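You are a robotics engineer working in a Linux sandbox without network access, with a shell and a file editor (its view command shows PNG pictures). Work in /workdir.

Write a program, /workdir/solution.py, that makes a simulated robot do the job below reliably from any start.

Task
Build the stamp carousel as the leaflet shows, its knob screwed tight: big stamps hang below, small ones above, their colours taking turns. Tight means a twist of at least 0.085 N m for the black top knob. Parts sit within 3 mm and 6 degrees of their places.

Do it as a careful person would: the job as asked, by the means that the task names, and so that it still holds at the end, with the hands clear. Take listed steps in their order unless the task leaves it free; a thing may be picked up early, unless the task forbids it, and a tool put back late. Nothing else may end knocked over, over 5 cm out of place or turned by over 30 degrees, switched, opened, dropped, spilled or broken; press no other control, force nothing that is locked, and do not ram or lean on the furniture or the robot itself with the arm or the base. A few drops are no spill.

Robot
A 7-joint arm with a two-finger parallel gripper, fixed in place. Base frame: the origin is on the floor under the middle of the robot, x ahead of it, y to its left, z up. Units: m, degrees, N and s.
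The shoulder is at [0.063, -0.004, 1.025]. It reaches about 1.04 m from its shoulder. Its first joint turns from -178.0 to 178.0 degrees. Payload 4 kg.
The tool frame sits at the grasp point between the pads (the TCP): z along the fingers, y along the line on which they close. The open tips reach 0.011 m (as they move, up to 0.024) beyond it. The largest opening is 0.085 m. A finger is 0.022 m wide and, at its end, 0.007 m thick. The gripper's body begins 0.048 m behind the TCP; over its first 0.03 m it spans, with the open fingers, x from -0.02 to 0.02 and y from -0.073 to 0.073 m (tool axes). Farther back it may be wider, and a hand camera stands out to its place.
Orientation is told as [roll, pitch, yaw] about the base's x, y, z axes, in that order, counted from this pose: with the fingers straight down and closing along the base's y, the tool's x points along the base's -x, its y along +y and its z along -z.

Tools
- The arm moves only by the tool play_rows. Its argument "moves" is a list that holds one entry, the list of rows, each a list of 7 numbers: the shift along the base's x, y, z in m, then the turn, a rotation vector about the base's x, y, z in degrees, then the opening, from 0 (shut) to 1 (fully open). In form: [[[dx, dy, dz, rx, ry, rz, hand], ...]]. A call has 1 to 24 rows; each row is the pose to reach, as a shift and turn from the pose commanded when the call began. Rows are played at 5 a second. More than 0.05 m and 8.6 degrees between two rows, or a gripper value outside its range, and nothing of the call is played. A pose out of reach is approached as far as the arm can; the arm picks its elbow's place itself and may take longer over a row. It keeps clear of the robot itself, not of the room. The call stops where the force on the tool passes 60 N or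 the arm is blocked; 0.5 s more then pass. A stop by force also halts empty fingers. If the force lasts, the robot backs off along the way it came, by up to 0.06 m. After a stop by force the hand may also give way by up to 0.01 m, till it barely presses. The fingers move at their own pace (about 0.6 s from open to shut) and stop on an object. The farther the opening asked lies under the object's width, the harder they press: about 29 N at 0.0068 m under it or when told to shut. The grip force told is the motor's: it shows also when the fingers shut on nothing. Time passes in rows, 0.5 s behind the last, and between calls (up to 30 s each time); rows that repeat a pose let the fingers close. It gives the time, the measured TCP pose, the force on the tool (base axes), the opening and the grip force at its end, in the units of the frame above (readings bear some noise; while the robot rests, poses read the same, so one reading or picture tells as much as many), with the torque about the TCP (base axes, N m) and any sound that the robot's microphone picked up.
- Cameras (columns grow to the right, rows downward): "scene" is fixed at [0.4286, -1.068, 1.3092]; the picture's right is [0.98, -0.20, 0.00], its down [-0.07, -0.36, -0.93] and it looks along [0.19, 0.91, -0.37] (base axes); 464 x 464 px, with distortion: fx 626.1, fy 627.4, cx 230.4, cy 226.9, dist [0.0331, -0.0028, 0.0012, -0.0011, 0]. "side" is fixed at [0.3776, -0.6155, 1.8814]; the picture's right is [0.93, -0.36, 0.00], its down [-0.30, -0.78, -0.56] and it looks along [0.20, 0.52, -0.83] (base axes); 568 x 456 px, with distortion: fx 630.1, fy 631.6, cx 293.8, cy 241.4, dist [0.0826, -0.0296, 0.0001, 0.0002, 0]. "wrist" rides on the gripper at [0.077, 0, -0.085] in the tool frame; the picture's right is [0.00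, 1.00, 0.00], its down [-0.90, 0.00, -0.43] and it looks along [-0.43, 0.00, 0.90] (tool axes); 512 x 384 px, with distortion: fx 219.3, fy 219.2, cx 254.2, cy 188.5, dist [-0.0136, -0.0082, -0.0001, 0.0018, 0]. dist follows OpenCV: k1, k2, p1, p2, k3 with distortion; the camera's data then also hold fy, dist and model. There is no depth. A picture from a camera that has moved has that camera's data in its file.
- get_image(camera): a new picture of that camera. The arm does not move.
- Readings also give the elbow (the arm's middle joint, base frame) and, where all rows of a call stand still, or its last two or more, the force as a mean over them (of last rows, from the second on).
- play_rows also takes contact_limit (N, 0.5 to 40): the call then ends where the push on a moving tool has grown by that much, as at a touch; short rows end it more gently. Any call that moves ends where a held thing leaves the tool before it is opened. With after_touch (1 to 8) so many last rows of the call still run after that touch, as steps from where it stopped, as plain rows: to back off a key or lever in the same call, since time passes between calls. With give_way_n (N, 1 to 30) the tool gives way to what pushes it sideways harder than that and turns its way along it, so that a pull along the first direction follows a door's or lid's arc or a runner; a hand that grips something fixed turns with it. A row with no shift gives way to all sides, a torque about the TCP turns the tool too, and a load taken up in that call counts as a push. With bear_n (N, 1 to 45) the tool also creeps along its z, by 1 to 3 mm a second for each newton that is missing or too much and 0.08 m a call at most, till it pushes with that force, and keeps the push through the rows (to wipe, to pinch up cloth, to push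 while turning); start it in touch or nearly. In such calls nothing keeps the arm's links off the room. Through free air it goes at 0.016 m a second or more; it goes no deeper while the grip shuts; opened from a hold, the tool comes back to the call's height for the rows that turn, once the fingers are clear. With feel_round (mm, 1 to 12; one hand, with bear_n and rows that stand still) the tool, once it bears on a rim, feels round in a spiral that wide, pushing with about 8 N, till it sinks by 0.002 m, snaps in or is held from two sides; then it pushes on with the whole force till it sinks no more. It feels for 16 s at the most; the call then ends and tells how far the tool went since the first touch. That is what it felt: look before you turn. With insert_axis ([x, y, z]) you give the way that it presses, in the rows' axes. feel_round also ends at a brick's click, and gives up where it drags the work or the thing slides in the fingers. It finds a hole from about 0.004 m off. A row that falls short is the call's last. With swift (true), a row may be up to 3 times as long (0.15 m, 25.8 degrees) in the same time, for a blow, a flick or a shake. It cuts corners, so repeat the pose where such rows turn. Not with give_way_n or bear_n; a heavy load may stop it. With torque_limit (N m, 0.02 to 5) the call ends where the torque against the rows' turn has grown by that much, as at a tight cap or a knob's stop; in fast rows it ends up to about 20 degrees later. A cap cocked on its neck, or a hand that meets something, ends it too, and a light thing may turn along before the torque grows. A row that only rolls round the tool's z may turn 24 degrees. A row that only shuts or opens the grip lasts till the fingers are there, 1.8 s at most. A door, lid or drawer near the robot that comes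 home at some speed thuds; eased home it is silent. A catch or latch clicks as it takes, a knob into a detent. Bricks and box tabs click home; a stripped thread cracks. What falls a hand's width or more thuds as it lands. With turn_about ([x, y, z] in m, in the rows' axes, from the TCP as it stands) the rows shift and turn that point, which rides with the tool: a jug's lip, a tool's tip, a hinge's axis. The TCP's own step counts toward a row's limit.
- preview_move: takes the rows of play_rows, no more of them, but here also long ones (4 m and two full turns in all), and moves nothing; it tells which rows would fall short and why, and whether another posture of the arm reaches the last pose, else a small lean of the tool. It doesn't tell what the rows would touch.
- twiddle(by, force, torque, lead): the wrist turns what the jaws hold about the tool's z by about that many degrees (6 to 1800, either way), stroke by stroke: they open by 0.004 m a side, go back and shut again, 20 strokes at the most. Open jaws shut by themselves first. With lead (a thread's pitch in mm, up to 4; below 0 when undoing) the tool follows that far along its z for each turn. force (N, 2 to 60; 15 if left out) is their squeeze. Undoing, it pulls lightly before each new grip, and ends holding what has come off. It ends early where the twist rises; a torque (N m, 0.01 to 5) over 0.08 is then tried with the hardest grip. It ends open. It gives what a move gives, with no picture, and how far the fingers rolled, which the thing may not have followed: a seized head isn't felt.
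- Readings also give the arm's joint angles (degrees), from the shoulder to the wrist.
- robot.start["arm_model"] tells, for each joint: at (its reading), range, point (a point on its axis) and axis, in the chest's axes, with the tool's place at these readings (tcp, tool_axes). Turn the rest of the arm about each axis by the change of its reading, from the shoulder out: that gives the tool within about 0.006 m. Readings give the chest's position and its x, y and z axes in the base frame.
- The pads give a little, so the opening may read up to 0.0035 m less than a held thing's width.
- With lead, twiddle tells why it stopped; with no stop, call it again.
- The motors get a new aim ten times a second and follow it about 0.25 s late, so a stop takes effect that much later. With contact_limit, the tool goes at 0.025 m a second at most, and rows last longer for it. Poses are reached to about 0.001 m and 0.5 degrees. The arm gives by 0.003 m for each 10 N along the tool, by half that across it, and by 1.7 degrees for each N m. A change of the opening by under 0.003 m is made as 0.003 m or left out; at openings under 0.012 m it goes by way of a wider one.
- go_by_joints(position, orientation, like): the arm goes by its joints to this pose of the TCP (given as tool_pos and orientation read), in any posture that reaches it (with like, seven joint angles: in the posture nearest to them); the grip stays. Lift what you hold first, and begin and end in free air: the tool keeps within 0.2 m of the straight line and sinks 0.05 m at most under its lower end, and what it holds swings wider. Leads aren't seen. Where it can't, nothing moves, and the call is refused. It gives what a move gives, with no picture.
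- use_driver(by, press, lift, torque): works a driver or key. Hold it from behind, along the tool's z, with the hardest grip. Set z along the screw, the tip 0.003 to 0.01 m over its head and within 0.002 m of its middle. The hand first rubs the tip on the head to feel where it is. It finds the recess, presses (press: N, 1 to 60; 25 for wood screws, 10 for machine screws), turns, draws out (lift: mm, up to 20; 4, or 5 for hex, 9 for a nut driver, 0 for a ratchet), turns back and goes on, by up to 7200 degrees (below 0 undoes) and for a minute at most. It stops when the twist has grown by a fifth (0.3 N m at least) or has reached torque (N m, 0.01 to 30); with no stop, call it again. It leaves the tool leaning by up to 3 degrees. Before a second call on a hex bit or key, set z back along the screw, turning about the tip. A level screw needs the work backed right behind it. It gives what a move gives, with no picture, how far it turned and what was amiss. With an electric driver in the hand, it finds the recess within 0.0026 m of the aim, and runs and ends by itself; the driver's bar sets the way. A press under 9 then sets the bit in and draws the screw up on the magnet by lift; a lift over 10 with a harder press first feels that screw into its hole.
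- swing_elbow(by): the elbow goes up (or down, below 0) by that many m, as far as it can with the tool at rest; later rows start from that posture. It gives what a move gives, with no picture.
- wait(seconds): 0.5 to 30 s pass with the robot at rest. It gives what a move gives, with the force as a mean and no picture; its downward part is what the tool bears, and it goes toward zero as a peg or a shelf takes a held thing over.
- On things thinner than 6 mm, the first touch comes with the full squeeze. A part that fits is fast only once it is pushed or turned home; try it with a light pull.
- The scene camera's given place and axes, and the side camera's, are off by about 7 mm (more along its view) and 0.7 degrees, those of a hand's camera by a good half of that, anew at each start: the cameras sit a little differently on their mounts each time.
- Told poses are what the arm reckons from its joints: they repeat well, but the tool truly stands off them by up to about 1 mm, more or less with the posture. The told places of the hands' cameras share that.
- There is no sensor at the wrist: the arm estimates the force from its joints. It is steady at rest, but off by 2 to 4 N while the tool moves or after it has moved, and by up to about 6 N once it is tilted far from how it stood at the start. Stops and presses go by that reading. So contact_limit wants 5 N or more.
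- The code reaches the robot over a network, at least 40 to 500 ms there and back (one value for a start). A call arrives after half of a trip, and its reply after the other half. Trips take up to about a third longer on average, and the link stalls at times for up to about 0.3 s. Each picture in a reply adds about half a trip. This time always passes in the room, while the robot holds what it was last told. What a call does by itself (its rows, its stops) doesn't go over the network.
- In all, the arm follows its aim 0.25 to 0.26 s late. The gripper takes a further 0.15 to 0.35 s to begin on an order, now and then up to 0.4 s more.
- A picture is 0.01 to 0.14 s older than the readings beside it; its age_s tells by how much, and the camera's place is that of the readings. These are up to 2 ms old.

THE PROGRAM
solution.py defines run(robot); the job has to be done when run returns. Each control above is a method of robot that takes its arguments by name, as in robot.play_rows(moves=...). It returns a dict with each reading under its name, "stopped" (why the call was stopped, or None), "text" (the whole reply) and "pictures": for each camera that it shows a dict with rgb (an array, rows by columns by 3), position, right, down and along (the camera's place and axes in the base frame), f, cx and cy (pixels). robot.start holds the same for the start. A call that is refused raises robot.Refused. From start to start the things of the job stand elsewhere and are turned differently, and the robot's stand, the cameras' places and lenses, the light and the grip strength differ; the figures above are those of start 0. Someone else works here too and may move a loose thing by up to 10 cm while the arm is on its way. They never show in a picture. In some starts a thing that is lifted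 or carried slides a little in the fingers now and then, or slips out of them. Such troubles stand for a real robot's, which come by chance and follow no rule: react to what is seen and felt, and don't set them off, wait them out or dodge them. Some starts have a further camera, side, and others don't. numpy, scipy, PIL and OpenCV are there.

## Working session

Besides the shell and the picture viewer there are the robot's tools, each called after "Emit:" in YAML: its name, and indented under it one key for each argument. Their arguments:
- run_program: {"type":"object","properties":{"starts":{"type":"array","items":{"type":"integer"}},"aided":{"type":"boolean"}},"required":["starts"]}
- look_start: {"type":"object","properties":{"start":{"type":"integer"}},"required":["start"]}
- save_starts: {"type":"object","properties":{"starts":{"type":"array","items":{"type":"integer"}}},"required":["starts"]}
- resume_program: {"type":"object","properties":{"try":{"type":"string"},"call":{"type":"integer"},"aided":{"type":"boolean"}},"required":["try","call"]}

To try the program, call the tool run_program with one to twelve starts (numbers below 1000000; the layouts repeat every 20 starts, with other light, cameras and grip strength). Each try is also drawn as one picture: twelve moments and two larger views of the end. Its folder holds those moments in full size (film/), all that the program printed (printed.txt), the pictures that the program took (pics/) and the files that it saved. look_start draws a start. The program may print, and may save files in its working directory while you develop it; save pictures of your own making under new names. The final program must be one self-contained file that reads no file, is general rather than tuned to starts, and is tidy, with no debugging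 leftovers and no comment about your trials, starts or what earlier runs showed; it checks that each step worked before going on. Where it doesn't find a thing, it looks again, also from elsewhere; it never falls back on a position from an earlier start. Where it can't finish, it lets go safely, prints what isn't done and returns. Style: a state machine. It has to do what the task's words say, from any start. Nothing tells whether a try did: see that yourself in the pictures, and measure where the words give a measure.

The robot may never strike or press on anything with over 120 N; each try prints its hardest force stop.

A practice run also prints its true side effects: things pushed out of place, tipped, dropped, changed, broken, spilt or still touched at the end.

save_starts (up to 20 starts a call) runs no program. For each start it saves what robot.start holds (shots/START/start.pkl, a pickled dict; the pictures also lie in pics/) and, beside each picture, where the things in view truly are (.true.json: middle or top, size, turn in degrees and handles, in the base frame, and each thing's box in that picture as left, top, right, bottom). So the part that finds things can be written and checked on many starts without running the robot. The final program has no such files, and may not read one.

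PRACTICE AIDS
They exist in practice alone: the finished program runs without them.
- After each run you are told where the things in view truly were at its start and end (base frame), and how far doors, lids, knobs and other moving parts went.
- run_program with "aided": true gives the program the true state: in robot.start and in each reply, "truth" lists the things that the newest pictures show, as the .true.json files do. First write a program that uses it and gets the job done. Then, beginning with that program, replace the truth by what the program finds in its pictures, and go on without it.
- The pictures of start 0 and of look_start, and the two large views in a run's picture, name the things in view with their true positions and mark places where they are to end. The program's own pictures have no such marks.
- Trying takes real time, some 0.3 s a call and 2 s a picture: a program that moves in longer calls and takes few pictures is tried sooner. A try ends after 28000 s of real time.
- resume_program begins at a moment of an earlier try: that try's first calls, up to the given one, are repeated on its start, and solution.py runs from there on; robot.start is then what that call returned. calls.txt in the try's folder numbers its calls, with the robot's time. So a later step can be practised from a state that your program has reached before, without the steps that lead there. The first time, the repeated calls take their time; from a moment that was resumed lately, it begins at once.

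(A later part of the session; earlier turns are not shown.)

View /workdir/v/q.png

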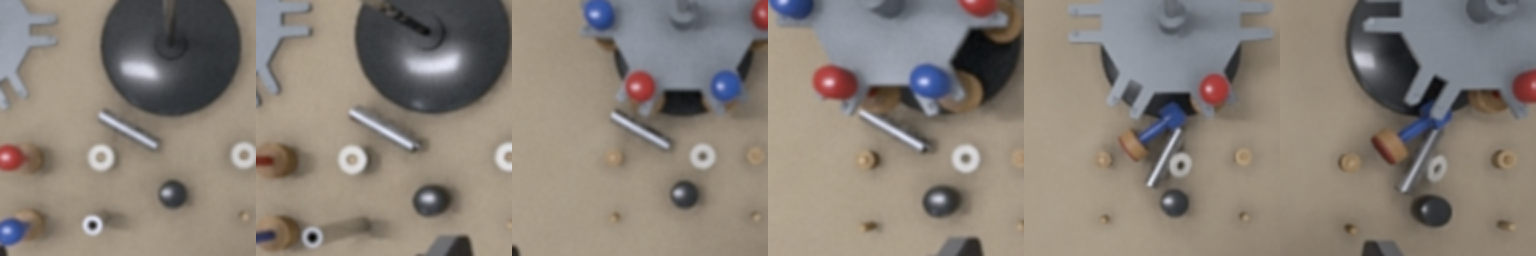

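```bash
cd /workdir; ls; wc -l src/*
```

```text
__pycache__
arm2.py
build.sh
cal.pkl
cal0.py
cal_ref.pkl
dev.py
ds.py
e1.py
ed.py
exp1.py
exp10.py
exp2.py
exp3.py
exp4.py
exp5.py
exp6.py
exp7.py
exp8.py
exp9.py
fault_dev.py
lib0.py
m0.npy
pics
plan.json
runs
shapefit.py
shots
slid.pkl
slides.py
solution.py
src
src_v1
src_v2
start0
stats.py
sum.sh
t.py
t10.py
t11.py
t12.py
t13.py
t14.py
t2.py
t3.py
t4.py
t5.py
t6.py
t7.py
t8.py
t9.py
tail_dev.py
tr.sh
util.py
v
  299 src/p1_models.py
  245 src/p2_vision.py
  161 src/p3_search.py
  207 src/p4_arm.py
  199 src/p5_bench.py
   85 src/p6_plans.py
  485 src/p7_job.py
 1681 total
```

```bash
cd /workdir; cat src/p1_models.py src/p2_vision.py
```

```text
"""Builds the stamp carousel: sleeves, washers and wheels go over the rod, the stamps are
hung in the wheels' forks, and the knob is screwed tight.

Everything is found with the wrist camera, by fitting outlines of the parts to its pictures.
Lengths are in metres and angles in degrees, in the robot's base frame.
"""
import copy
import itertools
from collections import Counter
from contextlib import suppress
from dataclasses import dataclass, replace
from enum import Enum, auto
from functools import lru_cache, partial
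from typing import NamedTuple

import cv2
import numpy as np
from scipy.spatial.transform import Rotation

MM = 0.001
X, Y, UP = np.eye(3)


# ------------------------------------------------------------------------------ frames

def turn(axis, degrees):
    return Rotation.from_rotvec(np.asarray(axis, float) * degrees, degrees=True).as_matrix()


def frame(position, rotation=np.eye(3)):
    result = np.eye(4)
    result[:3, :3], result[:3, 3] = rotation, position
    return result


def carry(pose, points):
    """Takes points from the frame `pose` into the frame around it."""
    return np.asarray(points) @ pose[:3, :3].T + pose[:3, 3]


def twisted(pose, twist, pivot):
    """`pose` after a shift (twist[:3]) and a turn about `pivot` (twist[3:], radians)."""
    rotation = Rotation.from_rotvec(twist[3:]).as_matrix()
    return frame(pivot + twist[:3] - rotation @ pivot, rotation) @ pose


def level(degrees):
    """The level unit vector with that bearing."""
    return np.array([np.cos(np.radians(degrees)), np.sin(np.radians(degrees)), 0.0])


def bearing(vector):
    return float(np.degrees(np.arctan2(vector[1], vector[0])))


def wrap(degrees, period=360.0):
    return (degrees + period / 2) % period - period / 2


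def apart(a, b):
    """Distance of two points as seen from above."""
    return float(np.hypot(a[0] - b[0], a[1] - b[1]))


# ------------------------------------------------------------------------------- parts

PLATE = 4 * MM          # thickness of the wheels' plates


def lathe(*profile):
    """Surface points of a convex round solid, from (height, radius) pairs in mm."""
    ring = np.array([level(a) for a in np.arange(0, 360, 7.5)])
    return np.concatenate([ring * r + UP * z for z, r in profile]) * MM


def fork_rim(flat, slot_end, tip, slot, root_width, tip_width):
    """Points and tangents round the top face of a wheel with six forks (sizes in mm)."""
    middle = flat * level(30)[:2]
    root = middle + (middle[1] - root_width) / level(30)[0] * level(-60)[:2]
    half = [((slot_end, slot - 1), (slot_end, 1)), ((tip - 2, slot), (slot_end + 2, slot)),
            ((tip, tip_width - 1.5), (tip, slot + 1.5)), (root + (2, 0), (tip - 2, tip_width)),
            (middle + level(-60)[:2], root + 1.5 * level(120)[:2])]
    sides = [((b[0], -b[1]), (a[0], -a[1])) for a, b in half] + half
    points, tangents = [], []
    for a, b in np.array(sides, float):
        for share in np.linspace(0, 1, max(2, int(np.linalg.norm(b - a) / 2.5))):
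            points.append([*(a + share * (b - a)), PLATE / MM])
            tangents.append([*(b - a) / np.linalg.norm(b - a), 0])
    forks = [turn(UP, a).T for a in range(0, 360, 60)]
    return (np.concatenate([np.array(points) @ fork for fork in forks]) * MM,
            np.concatenate([np.array(tangents) @ fork for fork in forks]))


@dataclass(frozen=True, eq=False)
class Kind:
    """A kind of part. Its frame has z along its axis and the origin in its underside."""
    name: str
    family: str
    colour: str             # what it is spotted by
    solids: tuple           # (colour, surface points) of the convex pieces that show well
    mark: float             # height of the spot that it is spotted by
    radius: float
    height: float
    grip_height: float = 0.0
    grip_width: float = 0.0
    rim: tuple = ()         # wheels: outline of the plate
    seat: float = 0.0       # wheels: radius at which the stamps hang
    sink: float = 0.0       # stamps: height that is level with the plate's top when hung


def big_stamp(colour):
    head = lathe((38, 5), (42, 9.9), (46, 10.2), (53, 10.3), (56, 9.1), (57.5, 4))
    neck = lathe((14, 4.3), (38, 4.4))
    return Kind(f"big {colour} stamp", "stamp", colour, ((colour, head), (colour, neck)),
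                49 * MM, 13.5 * MM, 58 * MM, 50 * MM, 20.5 * MM, sink=42 * MM)


def small_stamp(colour):
    head = lathe((31, 4), (34.2, 7.9), (37.5, 8.2), (43, 8.3), (45.8, 7.2), (47.5, 3.2))
    neck = lathe((11, 3.6), (31, 3.9))
    return Kind(f"small {colour} stamp", "stamp", colour, ((colour, head), (colour, neck)),
                40 * MM, 9.5 * MM, 48 * MM, 42.5 * MM, 16.6 * MM, sink=34 * MM)


BORE = 4.2      # radius of the holes, in mm
FOOT = Kind("foot", "foot", "black", (("black", lathe((0, 61.7), (7, 62.2))),),
            4 * MM, 62 * MM, 16 * MM)
SLEEVE = Kind("sleeve", "sleeve", "black", (("black", lathe((56, BORE))),),
              56 * MM, 6.8 * MM, 56 * MM, 46 * MM, 13.3 * MM)
SLEEVE_RIM = replace(SLEEVE, solids=(("white", lathe((56, 6.8))),))
LYING_SLEEVE = replace(SLEEVE, colour="steel", solids=(("steel", lathe((0, 5), (56, 5))),), mark=28 * MM)
WASHER = Kind("washer", "washer", "white", (("white", lathe((3, 11))),),
              3 * MM, 11 * MM, 3 * MM, 1.5 * MM, 21.4 * MM)
SHADED_WASHER = replace(WASHER, solids=(("any", lathe((3, 11))), ("any", lathe((1.5, BORE)))))
KNOB = Kind("knob", "knob", "black",
            (("black", lathe((0, 11.8), (12, 12.7), (16.7, 12.2), (18.7, 11.2), (21, 3))),),
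            10 * MM, 13 * MM, 21 * MM, 13 * MM, 25.8 * MM)
BIG_WHEEL = Kind("big wheel", "wheel", "grey", (),
                 4 * MM, 75 * MM, 24 * MM, 19 * MM, 19.1 * MM,
                 rim=fork_rim(50.5, 50.1, 73.5, 5.5, 14, 13.1), seat=57.3 * MM)
SMALL_WHEEL = Kind("small wheel", "wheel", "grey", (),
                   4 * MM, 57.5 * MM, 24 * MM, 19 * MM, 19.1 * MM,
                   rim=fork_rim(36.8, 34.7, 55.3, 5, 13.5, 12.6), seat=39.7 * MM)
RED, BLUE = big_stamp("red"), big_stamp("blue")
GREEN, YELLOW = small_stamp("green"), small_stamp("yellow")

BOARD = 9 * MM          # thickness of the board that the parts wait on
PEG = 9 * MM            # the washers wait on pegs of this height
ROD_TOP = 193 * MM      # over the board
ROD_SHOULDER = 183 * MM  # where the rod's thin, threaded tip begins


@dataclass(eq=False)
class Part:
    kind: Kind
    pose: np.ndarray
    support: float = 1.0    # share of its outline in view that the pictures confirmed
    in_view: int = 0        # points of its outline that were in view

    @property
    def position(self):
        return self.pose[:3, 3]

    @property
    def axis(self):
        return self.pose[:3, 2]

    @property
    def yaw(self):
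        return bearing(self.pose[:3, 0])

    @property
    def upright(self):
        return self.axis[2] > 0.7

    @property
    def look(self):
        """The kind, as it shows in this posture."""
        return self.kind if self.upright else lying_look(self.kind)

    def point(self, height):
        return self.position + self.axis * height

    def bulk(self):
        """Points round the cylinder that the part fits into."""
        radius, height = self.kind.radius / MM, self.kind.height / MM
        return carry(self.pose, lathe((0, radius), (height, radius), (0, radius / 2), (0, 0)))

    def columns(self):
        """The part as upright cylinders to keep clear of: (x, y, radius, top)."""
        kind = self.kind
        if kind.rim:
            return [(*self.position[:2], kind.radius, self.point(PLATE + 3 * MM)[2]),
                    (*self.position[:2], 10 * MM, self.point(kind.height)[2])]
        rise = kind.radius * np.hypot(*self.axis[:2])
        return [(*self.point(height)[:2], kind.radius, self.point(height)[2] + rise)
                for height in np.linspace(kind.height, 0, 1 if self.upright else 5)]


def lying_look(kind):
    """A standing sleeve mirrors the board and shows little but its bore; a lying one shows whole."""
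    return LYING_SLEEVE if kind is SLEEVE else kind


def standing(kind, place, yaw=0.0):
    return Part(kind, frame(place, turn(UP, yaw)))


def upturned(part):
    return Part(part.kind, part.pose @ frame(UP * part.kind.height, turn(X, 180)))


def lying(kind, place, direction):
    """A part on its side, with its mark over `place` and its top toward `direction`."""
    thickness = kind.grip_width / 2
    droop = np.degrees((kind.radius - thickness) / (0.75 * kind.height))
    rotation = turn(UP, direction) @ turn(Y, 90 + droop)
    return Part(kind, frame(place + UP * thickness - rotation[:, 2] * lying_look(kind).mark, rotation))


# -------------------------------------------------------------------------------- hand

FINGERS_DOWN = np.diag([-1.0, 1.0, -1.0])
FULL_OPENING = 85 * MM
CAMERA_IN_TOOL = frame(np.array([77, 0, -85]) * MM, turn(Y, -25.5) @ turn(UP, 90))
PAD_CORNER = np.array([-11, 0, 24.3]) * MM      # the pads' lowest point when the hand leans


class Calibration(NamedTuple):
    """How the truth differs from what the robot tells."""
    mount: np.ndarray = np.eye(4)       # the camera's pose, seen from its told one
    drift: np.ndarray = np.zeros(3)     # between the told places of camera and tool
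    offsets: np.ndarray = np.zeros(7)   # of the joints' readings, in radians

    def skew(self, joints):
        """The frame that turns a told pose into the true one; `joints` are (point, axis)."""
        result = np.eye(4)
        for (point, axis), offset in zip(joints, self.offsets):
            result = twisted(result, np.append(np.zeros(3), axis * offset), point)
        return result


def hand_rotation(heading, tilt):
    """The fingers lean by `tilt` toward `heading`, with the camera on that side."""
    return turn(UP, heading) @ turn(Y, -tilt) @ turn(UP, 180) @ FINGERS_DOWN


def prism(x_range, outline):
    """Corners of a convex piece of the hand: an outline in (y, z) drawn along x, in mm."""
    return np.array([[(x, y, z) for y, z in outline] for x in x_range], float) * MM


def block(x_range, half_width, z_range):
    (low, high), w = z_range, half_width
    return prism(x_range, [(-w, low), (w, low), (w, high), (-w, high)])


@lru_cache(maxsize=None)
def hand_pieces(opening_mm):
    """The hand as convex pieces in the tool frame; the first six are the fingers."""
    pad = opening_mm / 2
    swing = np.arcsin((pad - 5.5) / 57.5)
    joint = -77.5 + 57.5 * np.cos(swing)
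    tip = joint + 44.5
    knee_y, knee_z = 30.6 + 31.7 * np.sin(swing + 1.0), -83.5 + 31.7 * np.cos(swing + 1.0)
    finger = [
        prism((-11, 11), [(pad, tip), (pad + 7.5, tip), (pad + 10, tip - 38), (pad, tip - 38)]),
        prism((-14, 14), [(pad + 2, tip - 36), (pad + 14, tip - 36), (pad + 31, joint - 3),
                          (knee_y + 7, knee_z), (knee_y, knee_z - 8), (25, -92)]),
        prism((-19.5, 19.5), [(pad + 1.5, joint + 4), (pad + 13, joint + 4), (20, -80), (7, -80)])]
    return finger + [piece * (1, -1, 1) for piece in finger] + [
        block((-22, 22), 38, (-85, -53)),           # palm
        block((-38, 38), 40, (-140, -88)),          # body
        block((-46, 46), 46, (-330, -140)),         # wrist
        block((-57, -32), 22, (-120, -83)),         # box behind the palm
        block((38, 98), 20, (-118, -82)),           # camera and its stalk
        block((37, 80), 46, (-162, -140))]          # housing above the camera


@lru_cache(maxsize=None)
def hand_points(opening_mm, with_fingers=True):
    """Points all over the hand, in the tool frame."""
    spacing, points = 7 * MM, []
    for near, far in hand_pieces(opening_mm)[0 if with_fingers else 6:]:
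        rim = np.concatenate([np.linspace(a, b, int(np.linalg.norm(b - a) / spacing) + 2)[1:]
                              for a, b in zip(near, np.roll(near, -1, axis=0))])
        middle, depth = rim.mean(axis=0), far[0] - near[0]
        face = np.concatenate([middle + (rim[::2] - middle) * share for share in (0.2, 0.45, 0.7)])
        points += [rim + depth * share for share in np.linspace(0, 1, int(depth[0] / spacing) + 2)]
        points += [face, face + depth]
    return np.concatenate(points)


def clearance(points, columns, enough=30 * MM):
    """The least gap between some points and upright cylinders (x, y, radius, top)."""
    columns = np.array(columns)
    points = points[points[:, 2] < columns[:, 3].max() + enough]
    aside = np.hypot(points[:, :1] - columns[:, 0], points[:, 1:2] - columns[:, 1]) - columns[:, 2]
    return float(np.maximum(aside, points[:, 2:] - columns[:, 3]).min(initial=enough))


# ---------------------------------------------------------------------------- pictures

# Colours are taken relative to the board's. Each mix of them falls by about 1 from a thing of
# that colour to the board. An edge of the colour "any" is a change of colour either way.
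COLOUR_MIXES = {
    "red": (1.2, -1.3, -0.4), "blue": (-1.0, -0.4, 0.9), "green": (-1.5, 1.4, -0.4),
    "yellow": (0.4, 0.5, -1.4), "grey": (-0.7, 0.0, 2.0), "white": (0.0, 0.0, 1.0),
    "black": (-0.6, -0.5, -0.3), "any": ((0.6, -2.5), (0.6, 0.0), (0.6, 2.5))}
# Shading makes rounded things look this many pixels slimmer than they are.
EDGE_LOSS = {"red": 0.3, "blue": 0.3, "green": 0.3, "yellow": 0.3, "black": 0.2}


def board_colour(rgb, tint=None):
    """The board's colour in a picture; `tint` is its colour in an earlier one."""
    pixels = rgb[::4, ::4].reshape(-1, 3).astype(np.float32) + 1
    brightness = pixels.mean(axis=1)
    if tint is None:
        pixels = pixels[brightness > 0.6 * np.percentile(brightness, 80)]
        warmth = pixels[:, 0] / pixels[:, 2]
        return np.median(pixels[warmth > np.median(warmth)], axis=0)
    ratio = pixels / tint
    gain = ratio.mean(axis=1)
    alike = (np.ptp(ratio, axis=1) < 0.12 * gain) & (gain > 0.5)
    return tint * (np.percentile(gain[alike], 60) if alike.sum() > 200 else 1.0)


class View:
    """A picture of the wrist camera, with the pose it was taken from."""

    def __init__(self, picture, arm, tint):
        self.focus = np.array([picture["f"], picture.get("fy", picture["f"])])
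        self.centre = np.array([picture["cx"], picture["cy"]])
        self.distortion = np.array(picture.get("dist", np.zeros(5)), float)
        axes = np.array([picture["right"], picture["down"], picture["along"]]).T
        self.told = frame(picture["position"], Rotation.from_matrix(axes).as_matrix())
        self.tint = board_colour(picture["rgb"], tint)
        self.rgb = cv2.GaussianBlur(picture["rgb"].astype(np.float32), (0, 0), 0.6) / self.tint
        self.drift = (self.told @ np.linalg.inv(CAMERA_IN_TOOL) - arm.told)[:3, 3]
        self.joints = arm.joints
        self.correct(arm.calibration)
        self.hidden = self.finger_mask(arm.width)

    def correct(self, calibration):
        nominal = calibration.skew(self.joints) @ frame(-calibration.drift) @ self.told
        self.pose = nominal @ calibration.mount
        self.inverse = np.linalg.inv(self.pose)
        self.tool = nominal @ np.linalg.inv(CAMERA_IN_TOOL)

    def finger_mask(self, opening):
        mask = np.zeros(self.rgb.shape[:2], np.uint8)
        for piece in hand_pieces(round(opening / MM))[:7]:
            corners = carry(self.tool, piece.reshape(-1, 3))
            inside = (corners[:, None] + np.linspace(0, 1, 5)[:, None, None, None]
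                      * (corners[None] - corners[:, None])).reshape(-1, 3)
            pixels = self.project(inside)
            pixels = pixels[np.abs(pixels - self.centre).max(axis=1) < 500]
            if len(pixels) > 2:
                cv2.fillConvexPoly(mask, cv2.convexHull(pixels.round().astype(np.int32)), 1)
        return cv2.dilate(mask, np.ones((5, 5), np.uint8))

    def without(self, mask):
        """The same picture with some more of it set aside."""
        view = copy.copy(self)
        view.hidden = self.hidden | cv2.dilate(mask, np.ones((5, 5), np.uint8))
        return view

    def behind(self, *solids):
        """The same picture without what some convex solids cover."""
        mask = np.zeros_like(self.hidden)
        for points in solids:
            pixels = np.clip(self.project(points), -2000, 2000).round().astype(np.int32)
            cv2.fillConvexPoly(mask, cv2.convexHull(pixels), 1)
        return self.without(mask)

    def project(self, points):
        """Pixels of points; those far outside the field of view land far off the picture."""
        local = carry(self.inverse, points)
        flat = local[..., :2] / np.maximum(local[..., 2:], 1e-3)
        x, y = flat[..., 0], flat[..., 1]
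        r2 = np.minimum(x * x + y * y, 3.0)
        k1, k2, p1, p2, k3 = self.distortion
        radial = 1 + r2 * (k1 + r2 * (k2 + r2 * k3))
        near_x, near_y = np.clip(x, -2, 2), np.clip(y, -2, 2)
        bent = np.stack([x * radial + 2 * p1 * near_x * near_y + p2 * (r2 + 2 * near_x ** 2),
                         y * radial + 2 * p2 * near_x * near_y + p1 * (r2 + 2 * near_y ** 2)], -1)
        return bent * self.focus + self.centre

    def at_height(self, pixel, z):
        """The point of height z that a pixel shows, or None."""
        matrix = np.array([[self.focus[0], 0, self.centre[0]],
                           [0, self.focus[1], self.centre[1]], [0, 0, 1]])
        flat = cv2.undistortPoints(np.array([[pixel]], float), matrix, self.distortion)[0, 0]
        ray, origin = self.pose[:3, :3] @ (*flat, 1), self.pose[:3, 3]
        if ray[2] > -0.3 or origin[2] < z:
            return None
        return origin + ray * (z - origin[2]) / ray[2]

    def scale(self, point):
        """Pixels to the metre at a point."""
        return self.focus[0] / max(carry(self.inverse, point)[2], 0.02)

    def shows(self, pixels):
        rows, columns = self.hidden.shape
        u, v = np.clip(pixels, -1, (columns, rows)).round().astype(int).T
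        inside = (u > 2) & (u < columns - 3) & (v > 2) & (v < rows - 3)
        return inside & (self.hidden[v % rows, u % columns] == 0)

    def fall(self, colour, inner, outer):
        """How much a colour falls from the pixels `inner` to the pixels `outer`."""
        a, b = (cv2.remap(self.rgb, pixels.astype(np.float32), None, cv2.INTER_LINEAR,
                          borderMode=cv2.BORDER_REPLICATE) for pixels in (inner, outer))
        if colour == "steel":       # of any brightness, but never as warm as the board
            return np.log((a + 0.03) / (b + 0.03)) @ (-2.5, 0, 2.5)
        change = (a - b) @ np.array(COLOUR_MIXES[colour])
        return np.linalg.norm(change, axis=-1) if colour == "any" else change

    def mask(self, colour):
        red, green, blue = cv2.split(self.rgb + 0.03)
        light = (red + green + blue) / 3
        found = {
            "red": lambda: (red > 1.55 * green) & (red > 0.4),
            "blue": lambda: (blue > 2.0 * red) & (blue > 0.5),
            "green": lambda: (green > 1.5 * red) & (green > blue) & (green > 0.3),
            "yellow": lambda: (green > 1.75 * blue) & (red < 1.4 * green) & (green > 0.4),
            "grey": lambda: (blue > 1.25 * red) & (blue < 1.9 * red) & (light > 0.6),
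            "steel": lambda: (blue > 1.2 * red) & (blue < 1.6 * red) & (green < blue),
            "white": lambda: (blue > 1.12 * red) & (blue < 1.4 * red) & (light > 0.9),
            "wood": lambda: (blue > 0.7 * red) & (blue < 1.13 * red) & (light > 0.5),
            "black": lambda: (light < 0.45) | (light < 0.8) & (blue > 1.13 * red)}[colour]()
        return (found & (self.hidden == 0)).astype(np.uint8)


# ---------------------------------------------------------------------- fitting outlines

def silhouette(view, points):
    """Evenly spaced points of a convex solid's silhouette, and its corners in the picture."""
    pixels = view.project(points)
    corners = cv2.convexHull(pixels.astype(np.float32), returnPoints=False)[:, 0]
    loop = np.append(corners, corners[0])
    run = np.append(0, np.cumsum(np.linalg.norm(np.diff(pixels[loop], axis=0), axis=1)))
    stops = np.linspace(0, run[-1], int(np.clip(run[-1] / 2, 12, 120)), endpoint=False)
    outline = np.stack([np.interp(stops, run, axis) for axis in points[loop].T], axis=1)
    return outline, pixels[corners].astype(np.float32)


def outlines(view, part):
    """The visible outline of a part, piece by piece: (colour, points, pixels, normals)."""
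    pieces = []
    solids = [(colour, *silhouette(view, carry(part.pose, points)))
              for colour, points in part.look.solids]
    for colour, points, own in solids:
        pixels = view.project(points)
        free = np.array([colour == "any" or all(
            cv2.pointPolygonTest(hull, tuple(pixel), True) < -1.5
            for _, _, hull in solids if hull is not own) for pixel in pixels])
        along = np.roll(pixels, -1, axis=0) - np.roll(pixels, 1, axis=0)
        pieces.append((colour, points[free], pixels[free], along[free]))
    if part.kind.rim:
        points, tangents = part.kind.rim
        pixels = view.project(carry(part.pose, points))
        along = view.project(carry(part.pose, points + tangents * MM)) - pixels
        pieces.append((part.kind.colour, carry(part.pose, points), pixels, along))
    result = []
    for colour, points, pixels, along in pieces:
        normals = along[:, ::-1] * (1, -1) / (np.linalg.norm(along, axis=1)[:, None] + 1e-9)
        seen = view.shows(pixels)
        if seen.any():
            result.append((colour, points[seen], pixels[seen], normals[seen]))
    return result


@dataclass
class Edges:
    """Edges found across an outline."""
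    points: np.ndarray      # the outline's points that have one
    gains: np.ndarray       # pixels that each moves across the outline per metre of shift
    offsets: np.ndarray     # pixels from each to its edge
    sought: int             # points of the outline that were in view

    def rows(self, pivot):
        """How the offsets answer a twist about `pivot`."""
        return np.hstack([self.gains, np.cross(self.points - pivot, self.gains)])


def find_edges(view, part, reach):
    steps = np.arange(-reach - 1.5, reach + 1.6, 0.5)
    found, sought = [(np.zeros((0, 3)), np.zeros((0, 3)), np.zeros(0))], 0
    for colour, points, pixels, normals in outlines(view, part):
        lines = pixels[:, None] + steps[:, None] * normals[:, None]
        fall, places = view.fall(colour, lines[:, :-4], lines[:, 4:]), steps[2:-2]
        peak = (fall[:, 1:-1] >= fall[:, :-2]) & (fall[:, 1:-1] > fall[:, 2:])
        merit = peak * np.minimum(fall[:, 1:-1], 0.6) * np.exp(-0.5 * (places[1:-1] / reach) ** 2)
        row, best = np.arange(len(points)), merit.argmax(axis=1) + 1
        before, top, after = (fall[row, best + k] for k in (-1, 0, 1))
        offsets = places[best] + 0.25 * (before - after) / np.minimum(before - 2 * top + after, -1e-6)
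        good = (merit.max(axis=1) > 0) & (top > 0.12) & view.shows(pixels + offsets[:, None] * normals)
        gains = np.stack([((view.project(points + 1e-4 * axis) - pixels) * normals).sum(axis=1)
                          for axis in (X, Y, UP)], axis=1) / 1e-4
        found.append((points[good], gains[good], offsets[good] + EDGE_LOSS.get(colour, 0)))
        sought += len(points)
    return Edges(*(np.concatenate(column) for column in zip(*found)), sought)


def solve(rows, offsets, so_far, tolerance):
    """A robust least-squares step for unknowns whose likely size is 1."""
    step = np.zeros(rows.shape[1])
    for _ in range(5):
        weights = 2 / (1 + ((offsets - rows @ step) / tolerance) ** 2)
        step = np.linalg.solve(rows.T @ (rows * weights[:, None]) + np.eye(len(step)),
                               rows.T @ (weights * offsets) - so_far)
    return step


def shifts(size, *directions):
    return [np.append(size * direction, np.zeros(3)) for direction in directions]


def turns(degrees, *axes):
    return [np.append(np.zeros(3), np.radians(degrees) * axis) for axis in axes]


def fit(part, views, freedom, reach=6):
    """Moves a part, by the twists in `freedom`, till its outline lies on the pictures' edges."""
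    freedom = np.array(freedom).T
    moved, so_far = Part(part.kind, part.pose), np.zeros(freedom.shape[1])
    for pixels in (reach, reach, max(reach / 2, 2), 2, 2):
        pivot = moved.point(part.kind.grip_height)
        edges = [find_edges(view, moved, pixels) for view in views]
        rows = np.concatenate([e.rows(pivot) for e in edges]) @ freedom
        offsets = np.concatenate([e.offsets for e in edges])
        step = solve(rows, offsets, so_far, pixels / 3)
        so_far += step
        moved.pose = twisted(moved.pose, freedom @ step, pivot)
    moved.in_view = sum(e.sought for e in edges)
    moved.support = np.sum(np.abs(offsets - rows @ step) < 1.0) / max(moved.in_view, 12)
    return moved


def contrast(view, part):
    """How well a part's outline matches the picture just where it is."""
    falls = [view.fall(colour, (pixels - 1.5 * normals)[None], (pixels + 1.5 * normals)[None])[0]
             for colour, _, pixels, normals in outlines(view, part)]
    return float(np.clip(np.concatenate(falls), -0.4, 0.4).mean()) if falls else 0.0
```

```bash
cd /workdir; cat src/p3_search.py src/p4_arm.py
```

```text
# ------------------------------------------------------------- finding parts, calibrating

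ON_TABLE = shifts(10 * MM, X, Y)
SPINNING = turns(10, UP)
FAIR, GOOD = 0.55, 0.8      # shares of an outline that the pictures confirm


def table_freedom(part):
    return ON_TABLE + (SPINNING if part.kind.rim or not part.upright else [])


def best_yaw(part, view):
    """A wheel turned to the nearest angle at which its forks match the picture."""
    return max((standing(part.kind, part.position, part.yaw + angle) for angle in range(-30, 30, 3)),
               key=lambda trial: contrast(view, trial))


def spots(view, kind, z):
    """Points of height z at which the picture has a blob of a part's colour and size, with
    bare wood round it."""
    inner = 0.9 * kind.seat if kind.rim else np.abs(kind.solids[0][1][:, 0]).max()
    mask, wood = view.mask(kind.colour), view.mask("wood")
    if kind.family != "sleeve":
        _, labels, stats, _ = cv2.connectedComponentsWithStats(1 - mask, connectivity=4)
        widest = 1.2 * inner * view.focus[0] / max(view.pose[2, 3] - z, 0.05)
        mask |= (stats[:, cv2.CC_STAT_AREA] < widest ** 2)[labels]
    depth = cv2.GaussianBlur(cv2.distanceTransform(mask, cv2.DIST_L2, 5), (0, 0), 1.0)
    peaks = (depth >= cv2.dilate(depth, np.ones((7, 7), np.uint8))) & (depth > 0.7)
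    points = []
    for v, u in sorted(np.argwhere(peaks), key=lambda pixel: -depth[tuple(pixel)]):
        point = view.at_height((u, v), z)
        if point is None or any(apart(point, other) < inner for other in points):
            continue
        if not 0.5 < (depth[v, u] + 0.7) / (inner * view.scale(point)) < 1.6:
            continue
        ring = view.project(point + lathe((0, kind.radius / MM + 7)))
        columns, rows = ring[view.shows(ring)].round().astype(int).T
        if wood[rows, columns].sum() > 0.3 * max(len(rows), 12):
            points.append(point)
    return points


def standing_guesses(view, kind, floor):
    """Parts of a kind that seem to stand upright at the height `floor`."""
    for point in spots(view, kind, floor + kind.mark):
        part = standing(kind, point - UP * kind.mark)
        yield best_yaw(part, view) if kind.rim else part


def lying_guesses(view, kind, floor):
    """Parts of a kind that seem to lie on their side at the height `floor`."""
    match = partial(contrast, view)
    for point in spots(view, lying_look(kind), floor + kind.grip_width / 2):
        place = np.append(point[:2], floor)
        if kind is SLEEVE:      # it has no head: the spot may be anywhere along it
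            angle = max(range(90, 270, 10), key=lambda angle: match(lying(kind, place, angle)))
            yield max((lying(kind, place + level(angle) * along * MM, angle) for along in range(-24, 25, 6)), key=match)
        else:
            yield max((lying(kind, place, angle) for angle in range(0, 360, 15)), key=match)


def search(views, kind, guesses, floor):
    """The parts of a kind that the pictures agree on."""
    found = []
    for view in views:
        for guess in guesses(view, kind, floor):
            if all(apart(guess.position, part.position) > 5 * MM for part in found):
                part = fit(guess, [view], table_freedom(guess))
                if part.support > FAIR:
                    found.append(fit(part, views, table_freedom(guess), 4))
    return [part for part in found if part.support > FAIR]


def surest(parts):
    """The parts, the surest first, without those that are one with a surer one."""
    distinct = []
    for part in sorted(parts, key=lambda part: -part.support):
        mark = part.point(part.look.mark)
        if all(apart(mark, other.point(other.look.mark)) > 1.5 * part.kind.radius for other in distinct):
            distinct.append(part)
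    return distinct


def shows_hole(view, knob):
    """Whether a knob that seems to stand upright has a dark hole in its upper face."""
    for x, y in itertools.product((-1.5 * MM, 0, 1.5 * MM), repeat=2):
        middle, ring = (view.project(knob.point(KNOB.height) + (x, y, 0) + lathe((0, r))) for r in (0, 6))
        if np.percentile(view.fall("black", middle[None], ring[None]), 15) > 0.1:
            return True
    return False


def seen_in_hand(view, part):
    """A held part where the picture shows it, if it has slid. Sleeves and the knob show too
    little between the fingers to tell."""
    across = view.tool[:3, 1]
    ahead = np.cross(across, UP)
    freedom = shifts(1.5 * MM, ahead, UP) + shifts(0.3 * MM, across)
    if part.kind.rim:
        seen = fit(part, [view], freedom + turns(4, across) + turns(1, ahead) + turns(3, UP))
        return seen if seen.support > 0.35 else part
    if part.kind is WASHER:
        seen = fit(Part(SHADED_WASHER, part.pose), [view], freedom)
    elif part.kind.family == "stamp":
        seen = max((fit(Part(part.kind, frame(-slide * UP) @ part.pose), [view],
                        shifts(0.4 * MM, X, Y) + shifts(3 * MM, UP), 4)
                    for slide in (0, 6 * MM, 12 * MM)), key=lambda trial: trial.support)
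    else:
        return part
    has_slid = seen.support > FAIR and np.linalg.norm(seen.position - part.position) > 2.5 * MM
    return Part(part.kind, seen.pose) if has_slid else part


def find_foot(view):
    """The foot, at the height that its size in the picture tells; or None."""
    feet = [fit(guess, [view], shifts(30 * MM, X, Y, UP), 8)
            for floor in view.pose[2, 3] - np.geomspace(0.22, 0.6, 9)
            for guess in standing_guesses(view, FOOT, floor)]
    feet = [foot for foot in feet if foot.support > 0.7 and foot.in_view > 50]
    return max(feet, key=lambda foot: foot.support * foot.in_view, default=None)


def calibrate(views, parts, mount=np.eye(4)):
    """Calibrates camera and arm by pictures of the same parts, taken from several sides.
    The parts, which stand on one board, are moved to their true places."""
    calibration = Calibration(mount, np.mean([view.drift for view in views], axis=0))
    mount_size, joint_size = np.repeat([5 * MM, np.radians(0.6)], 3), np.radians(0.07)
    part_size = np.array([10 * MM, 10 * MM, 0.2 * MM, 0, 0, 0.1])
    wobble_size = np.repeat([0.25 * MM, np.radians(0.03)], 3)
    # The unknowns: the mount, the joints' offsets, the board's height, each part, each view.
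    board, first_part, first_view = 13, 14, 14 + 6 * len(parts)
    so_far = np.zeros(first_view + 6 * len(views))
    for reach in (8, 8, 5, 3, 2, 2):
        rows, offsets = [], []
        for i, view in enumerate(views):
            view.correct(calibration)
            for k, part in enumerate(parts):
                edges = find_edges(view, part, reach)
                camera = -edges.rows(view.pose[:3, 3]) @ np.kron(np.eye(2), view.pose[:3, :3])
                row = np.zeros((len(camera), len(so_far)))
                row[:, :6] = camera * mount_size
                for j, (point, axis) in enumerate(view.joints):
                    row[:, 6 + j] = -edges.rows(point)[:, 3:] @ axis * joint_size
                row[:, board] = edges.gains[:, 2] * 10 * MM
                row[:, first_part + 6 * k:][:, :6] = edges.rows(part.position) * part_size
                row[:, first_view + 6 * i:][:, :6] = camera * wobble_size
                rows.append(row)
                offsets.append(edges.offsets)
        step = solve(np.concatenate(rows), np.concatenate(offsets), so_far, reach / 3)
        so_far[:first_view] += step[:first_view]
        mount = mount @ twisted(np.eye(4), step[:6] * mount_size, np.zeros(3))
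        calibration = calibration._replace(mount=mount, offsets=so_far[6:13] * joint_size)
        for k, part in enumerate(parts):
            twist = step[first_part + 6 * k:][:6] * part_size
            twist[2] += step[board] * 10 * MM
            part.pose = twisted(part.pose, twist, part.position)
    for view in views:
        view.correct(calibration)
    return calibration


# --------------------------------------------------------------------------------- arm
# An "aim" is a pose of the hand: the TCP's x, y and z, its heading and its tilt.

SHORTEST, LONGEST = 0.255, 0.73     # from the shoulder to the wrist
SWING_HEIGHT = 1.08
GIVE = 0.6 * MM                     # by so much the stretched arm gives for each newton


class Setback(Exception):
    """A step did not go as it should."""


class Slipped(Setback):
    """The held part has left the fingers."""


class OutOfReach(Setback):
    """A joint has come to its end."""


def aim_at(point, grip_point, heading, tilt):
    """The aim that brings `grip_point` of the tool frame to `point`."""
    return np.array([*(point - hand_rotation(heading, tilt) @ grip_point), heading, tilt])


def pose_of(aim):
    return frame(aim[:3], hand_rotation(aim[3], aim[4]))


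def aim_of(pose):
    heading = wrap(bearing(pose[:3, 1]) + 90)
    tilt = np.degrees(np.arctan2(pose[:3, 2] @ level(heading), -pose[2, 2]))
    return np.array([*pose[:3, 3], heading, tilt])


def shifted(aim, shift):
    return aim + np.append(shift, (0, 0))


def between(start, end, step):
    """Aims that lead from `start` to `end`."""
    change = end - start
    count = max(np.linalg.norm(change[:3]) / step, np.linalg.norm(change[3:]) / 8, 1)
    return list(np.linspace(start, end, int(np.ceil(count)) + 1)[1:])


class Arm:
    """Moves the hand, and keeps track of the pose that it was last told."""

    def __init__(self, robot):
        self.robot, self.reading, self.calibration = robot, robot.start, Calibration()
        self.opening, self.held_width = self.width, None
        self.commanded, self.aim = self.told, aim_of(self.told)
        self.touched = False        # after a touch, the commanded height is known only roughly
        self.shoulder = self.joints[1][0]
        self.wrist_length = np.linalg.norm(self.told[:3, 3] - self.joints[5][0])

    @property
    def joints(self):
        """A point on each joint's axis, and that axis."""
        model, link, joints = self.robot.start["arm_model"], frame(self.reading["chest position"]), []
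        for point, axis, at, angle in zip(np.array(model["point"]), np.array(model["axis"]),
                                          model["at"], self.reading["joint angles"]):
            joints.append((carry(link, point), link[:3, :3] @ axis))
            link = link @ frame(point, turn(axis, angle - at)) @ frame(-point)
        return joints

    @property
    def told(self):
        """The tool's pose as the robot tells it."""
        rotation = Rotation.from_euler("xyz", self.reading["orientation"], degrees=True)
        return frame(self.reading["tool_pos"], rotation.as_matrix() @ FINGERS_DOWN)

    @property
    def pose(self):
        return self.calibration.skew(self.joints) @ self.told

    @property
    def width(self):
        return self.reading["grip_width"]

    @property
    def roll(self):
        """The last joint's angle, which grows with the heading."""
        return self.reading["joint angles"][6]

    def wrist(self, aim):
        """Where the wrist would be, from the shoulder."""
        return carry(pose_of(aim), -UP * self.wrist_length) - self.shoulder

    def is_cramped(self, aim):
        """Whether the elbow would have to bend too far, at that aim or on rising from it."""
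        x, y, z = self.wrist(aim)
        return np.linalg.norm((x, y, max(z, 0))) < SHORTEST

    def reaches(self, *aims):
        return all(np.linalg.norm(self.wrist(aim)) < LONGEST and not self.is_cramped(aim) for aim in aims)

    def drawn_in(self, aim):
        """The aim, or the nearest one of its height that the arm is long enough for."""
        wrist = self.wrist(aim)
        spare = np.sqrt(max(LONGEST ** 2 - wrist[2] ** 2, 0)) / np.hypot(*wrist[:2])
        return shifted(aim, wrist * (1, 1, 0) * min(spare - 1, 0))

    def adopt(self, reading):
        """Takes the measured pose as the commanded one, without losing count of turns."""
        heading = self.aim[3] - self.roll
        self.reading = reading
        heading += self.roll
        self.commanded, self.aim = self.told, aim_of(self.pose)
        self.aim[3] = heading + wrap(self.aim[3] - heading)

    def play(self, aims, **limits):
        """One call's rows. Tells whether they all ran."""
        to_told = np.linalg.inv(self.calibration.skew(self.joints))
        rows = []
        for aim in aims:
            pose = to_told @ pose_of(aim)
            rotation = Rotation.from_matrix(pose[:3, :3] @ self.commanded[:3, :3].T)
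            rows.append([*(pose[:3, 3] - self.commanded[:3, 3]).tolist(),
                         *rotation.as_rotvec(degrees=True).tolist(),
                         float(min(self.opening / FULL_OPENING, 1))])
        self.reading = self.robot.play_rows(moves=[rows], **limits)
        stopped, too_far = self.reading["stopped"] or "", "out of reach" in self.reading["text"]
        path, self.aim, self.commanded = [self.aim] + aims, aims[-1], to_told @ pose_of(aims[-1])
        reached = self.pose[:3, 3]
        short = bool(stopped) or np.linalg.norm(reached - self.aim[:3]) > (5 if limits else 8) * MM
        if too_far or "bear_n" in limits or "the measured one" in stopped or short and not limits:
            self.adopt(self.reading)
        elif short:
            line = [point for start, end in zip(path, aims) for point in between(start, end, 0.2 * MM)]
            self.aim, self.touched = min(line, key=lambda point: np.linalg.norm(point[:3] - reached)), True
            if stopped:
                self.commanded = to_told @ pose_of(self.aim)
        if self.held_width and (self.width < self.held_width - 3.5 * MM or "left the tool" in stopped):
            self.held_width = None
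            raise Slipped("the part slipped out of the fingers")
        if short and too_far:
            raise OutOfReach("a joint has come to its end")
        if short and not limits:
            raise Setback("the arm stopped short")
        return not short

    def move(self, *aims, step=40 * MM, **limits):
        """Goes through the aims on straight lines. Tells whether it got there untouched."""
        rows = [row for start, end in zip((self.aim,) + aims, aims) for row in between(start, end, step)]
        return all(self.play(rows[i:i + 20], **limits) for i in range(0, len(rows), 20))

    def settle(self, aim):
        """Goes gently to an aim in free air, and learns from where it comes to rest."""
        self.move(aim, aim, step=15 * MM)
        shares, self.touched = (0.25, 0.25, 0.9 if self.touched else 0.25), False
        self.commanded = frame(shares * (self.told - self.commanded)[:3, 3]) @ self.commanded

    def feel(self, *aims, force=7, step=5 * MM):
        """Moves slowly, and stops at a touch. Tells whether it got there untouched."""
        return self.move(*aims, step=step, contact_limit=force)

    def press(self, aims, **more):
        """Presses down lightly all through some rows."""
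        self.play(aims, bear_n=8, insert_axis=[0, 0, -1], **more)
        if not self.reading["stopped"]:
            self.commanded[2, 3] -= GIVE * np.clip(self.reading["force"][2] - 1, 0, 8)
        self.touched = True

    def feel_round(self):
        """Presses down lightly, and circles till what it holds sinks."""
        self.press([self.aim] * 2, feel_round=4)

    def press_and_roll(self, roll):
        """Presses down lightly, and turns the last joint to an angle."""
        end = self.aim + (0, 0, 0, roll - self.roll, 0)
        self.press([self.aim] * 2 + list(np.linspace(self.aim, end, int(abs(roll - self.roll) / 18) + 2)))

    def swing(self, aim):
        """Rises well over everything, and goes to an aim by the joints, so that the elbow is
        up and the wrist untwisted."""
        with suppress(OutOfReach):
            self.move(self.drawn_in(shifted(self.aim, UP * max(SWING_HEIGHT - self.aim[2], 0))))
        angles = Rotation.from_matrix(hand_rotation(*aim[3:]) @ FINGERS_DOWN).as_euler("xyz", degrees=True)
        self.reading = self.robot.go_by_joints(position=aim[:3].tolist(), orientation=angles.tolist(),
                                               like=[0, 10, 0, 100, 0, 50, 0])
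        self.aim, self.commanded = aim, pose_of(aim)

    def raise_elbow(self):
        self.adopt(self.robot.swing_elbow(by=0.3))

    def open(self, width):
        self.opening, self.held_width = width, None
        self.play([self.aim])

    def grip(self, width):
        """Shuts the fingers. Tells whether they hold something that wide."""
        self.opening = 0.0
        self.play([self.aim] * 2)
        if abs(self.width - width) < 2.5 * MM:
            self.held_width = width
        return self.held_width is not None

    def twiddle(self, **orders):
        """Turns what is between the fingers, and lets it go. Tells why it stopped, if it did."""
        self.held_width = None
        self.adopt(self.robot.twiddle(**orders))
        self.opening = self.width
        return self.reading["stopped"]
```

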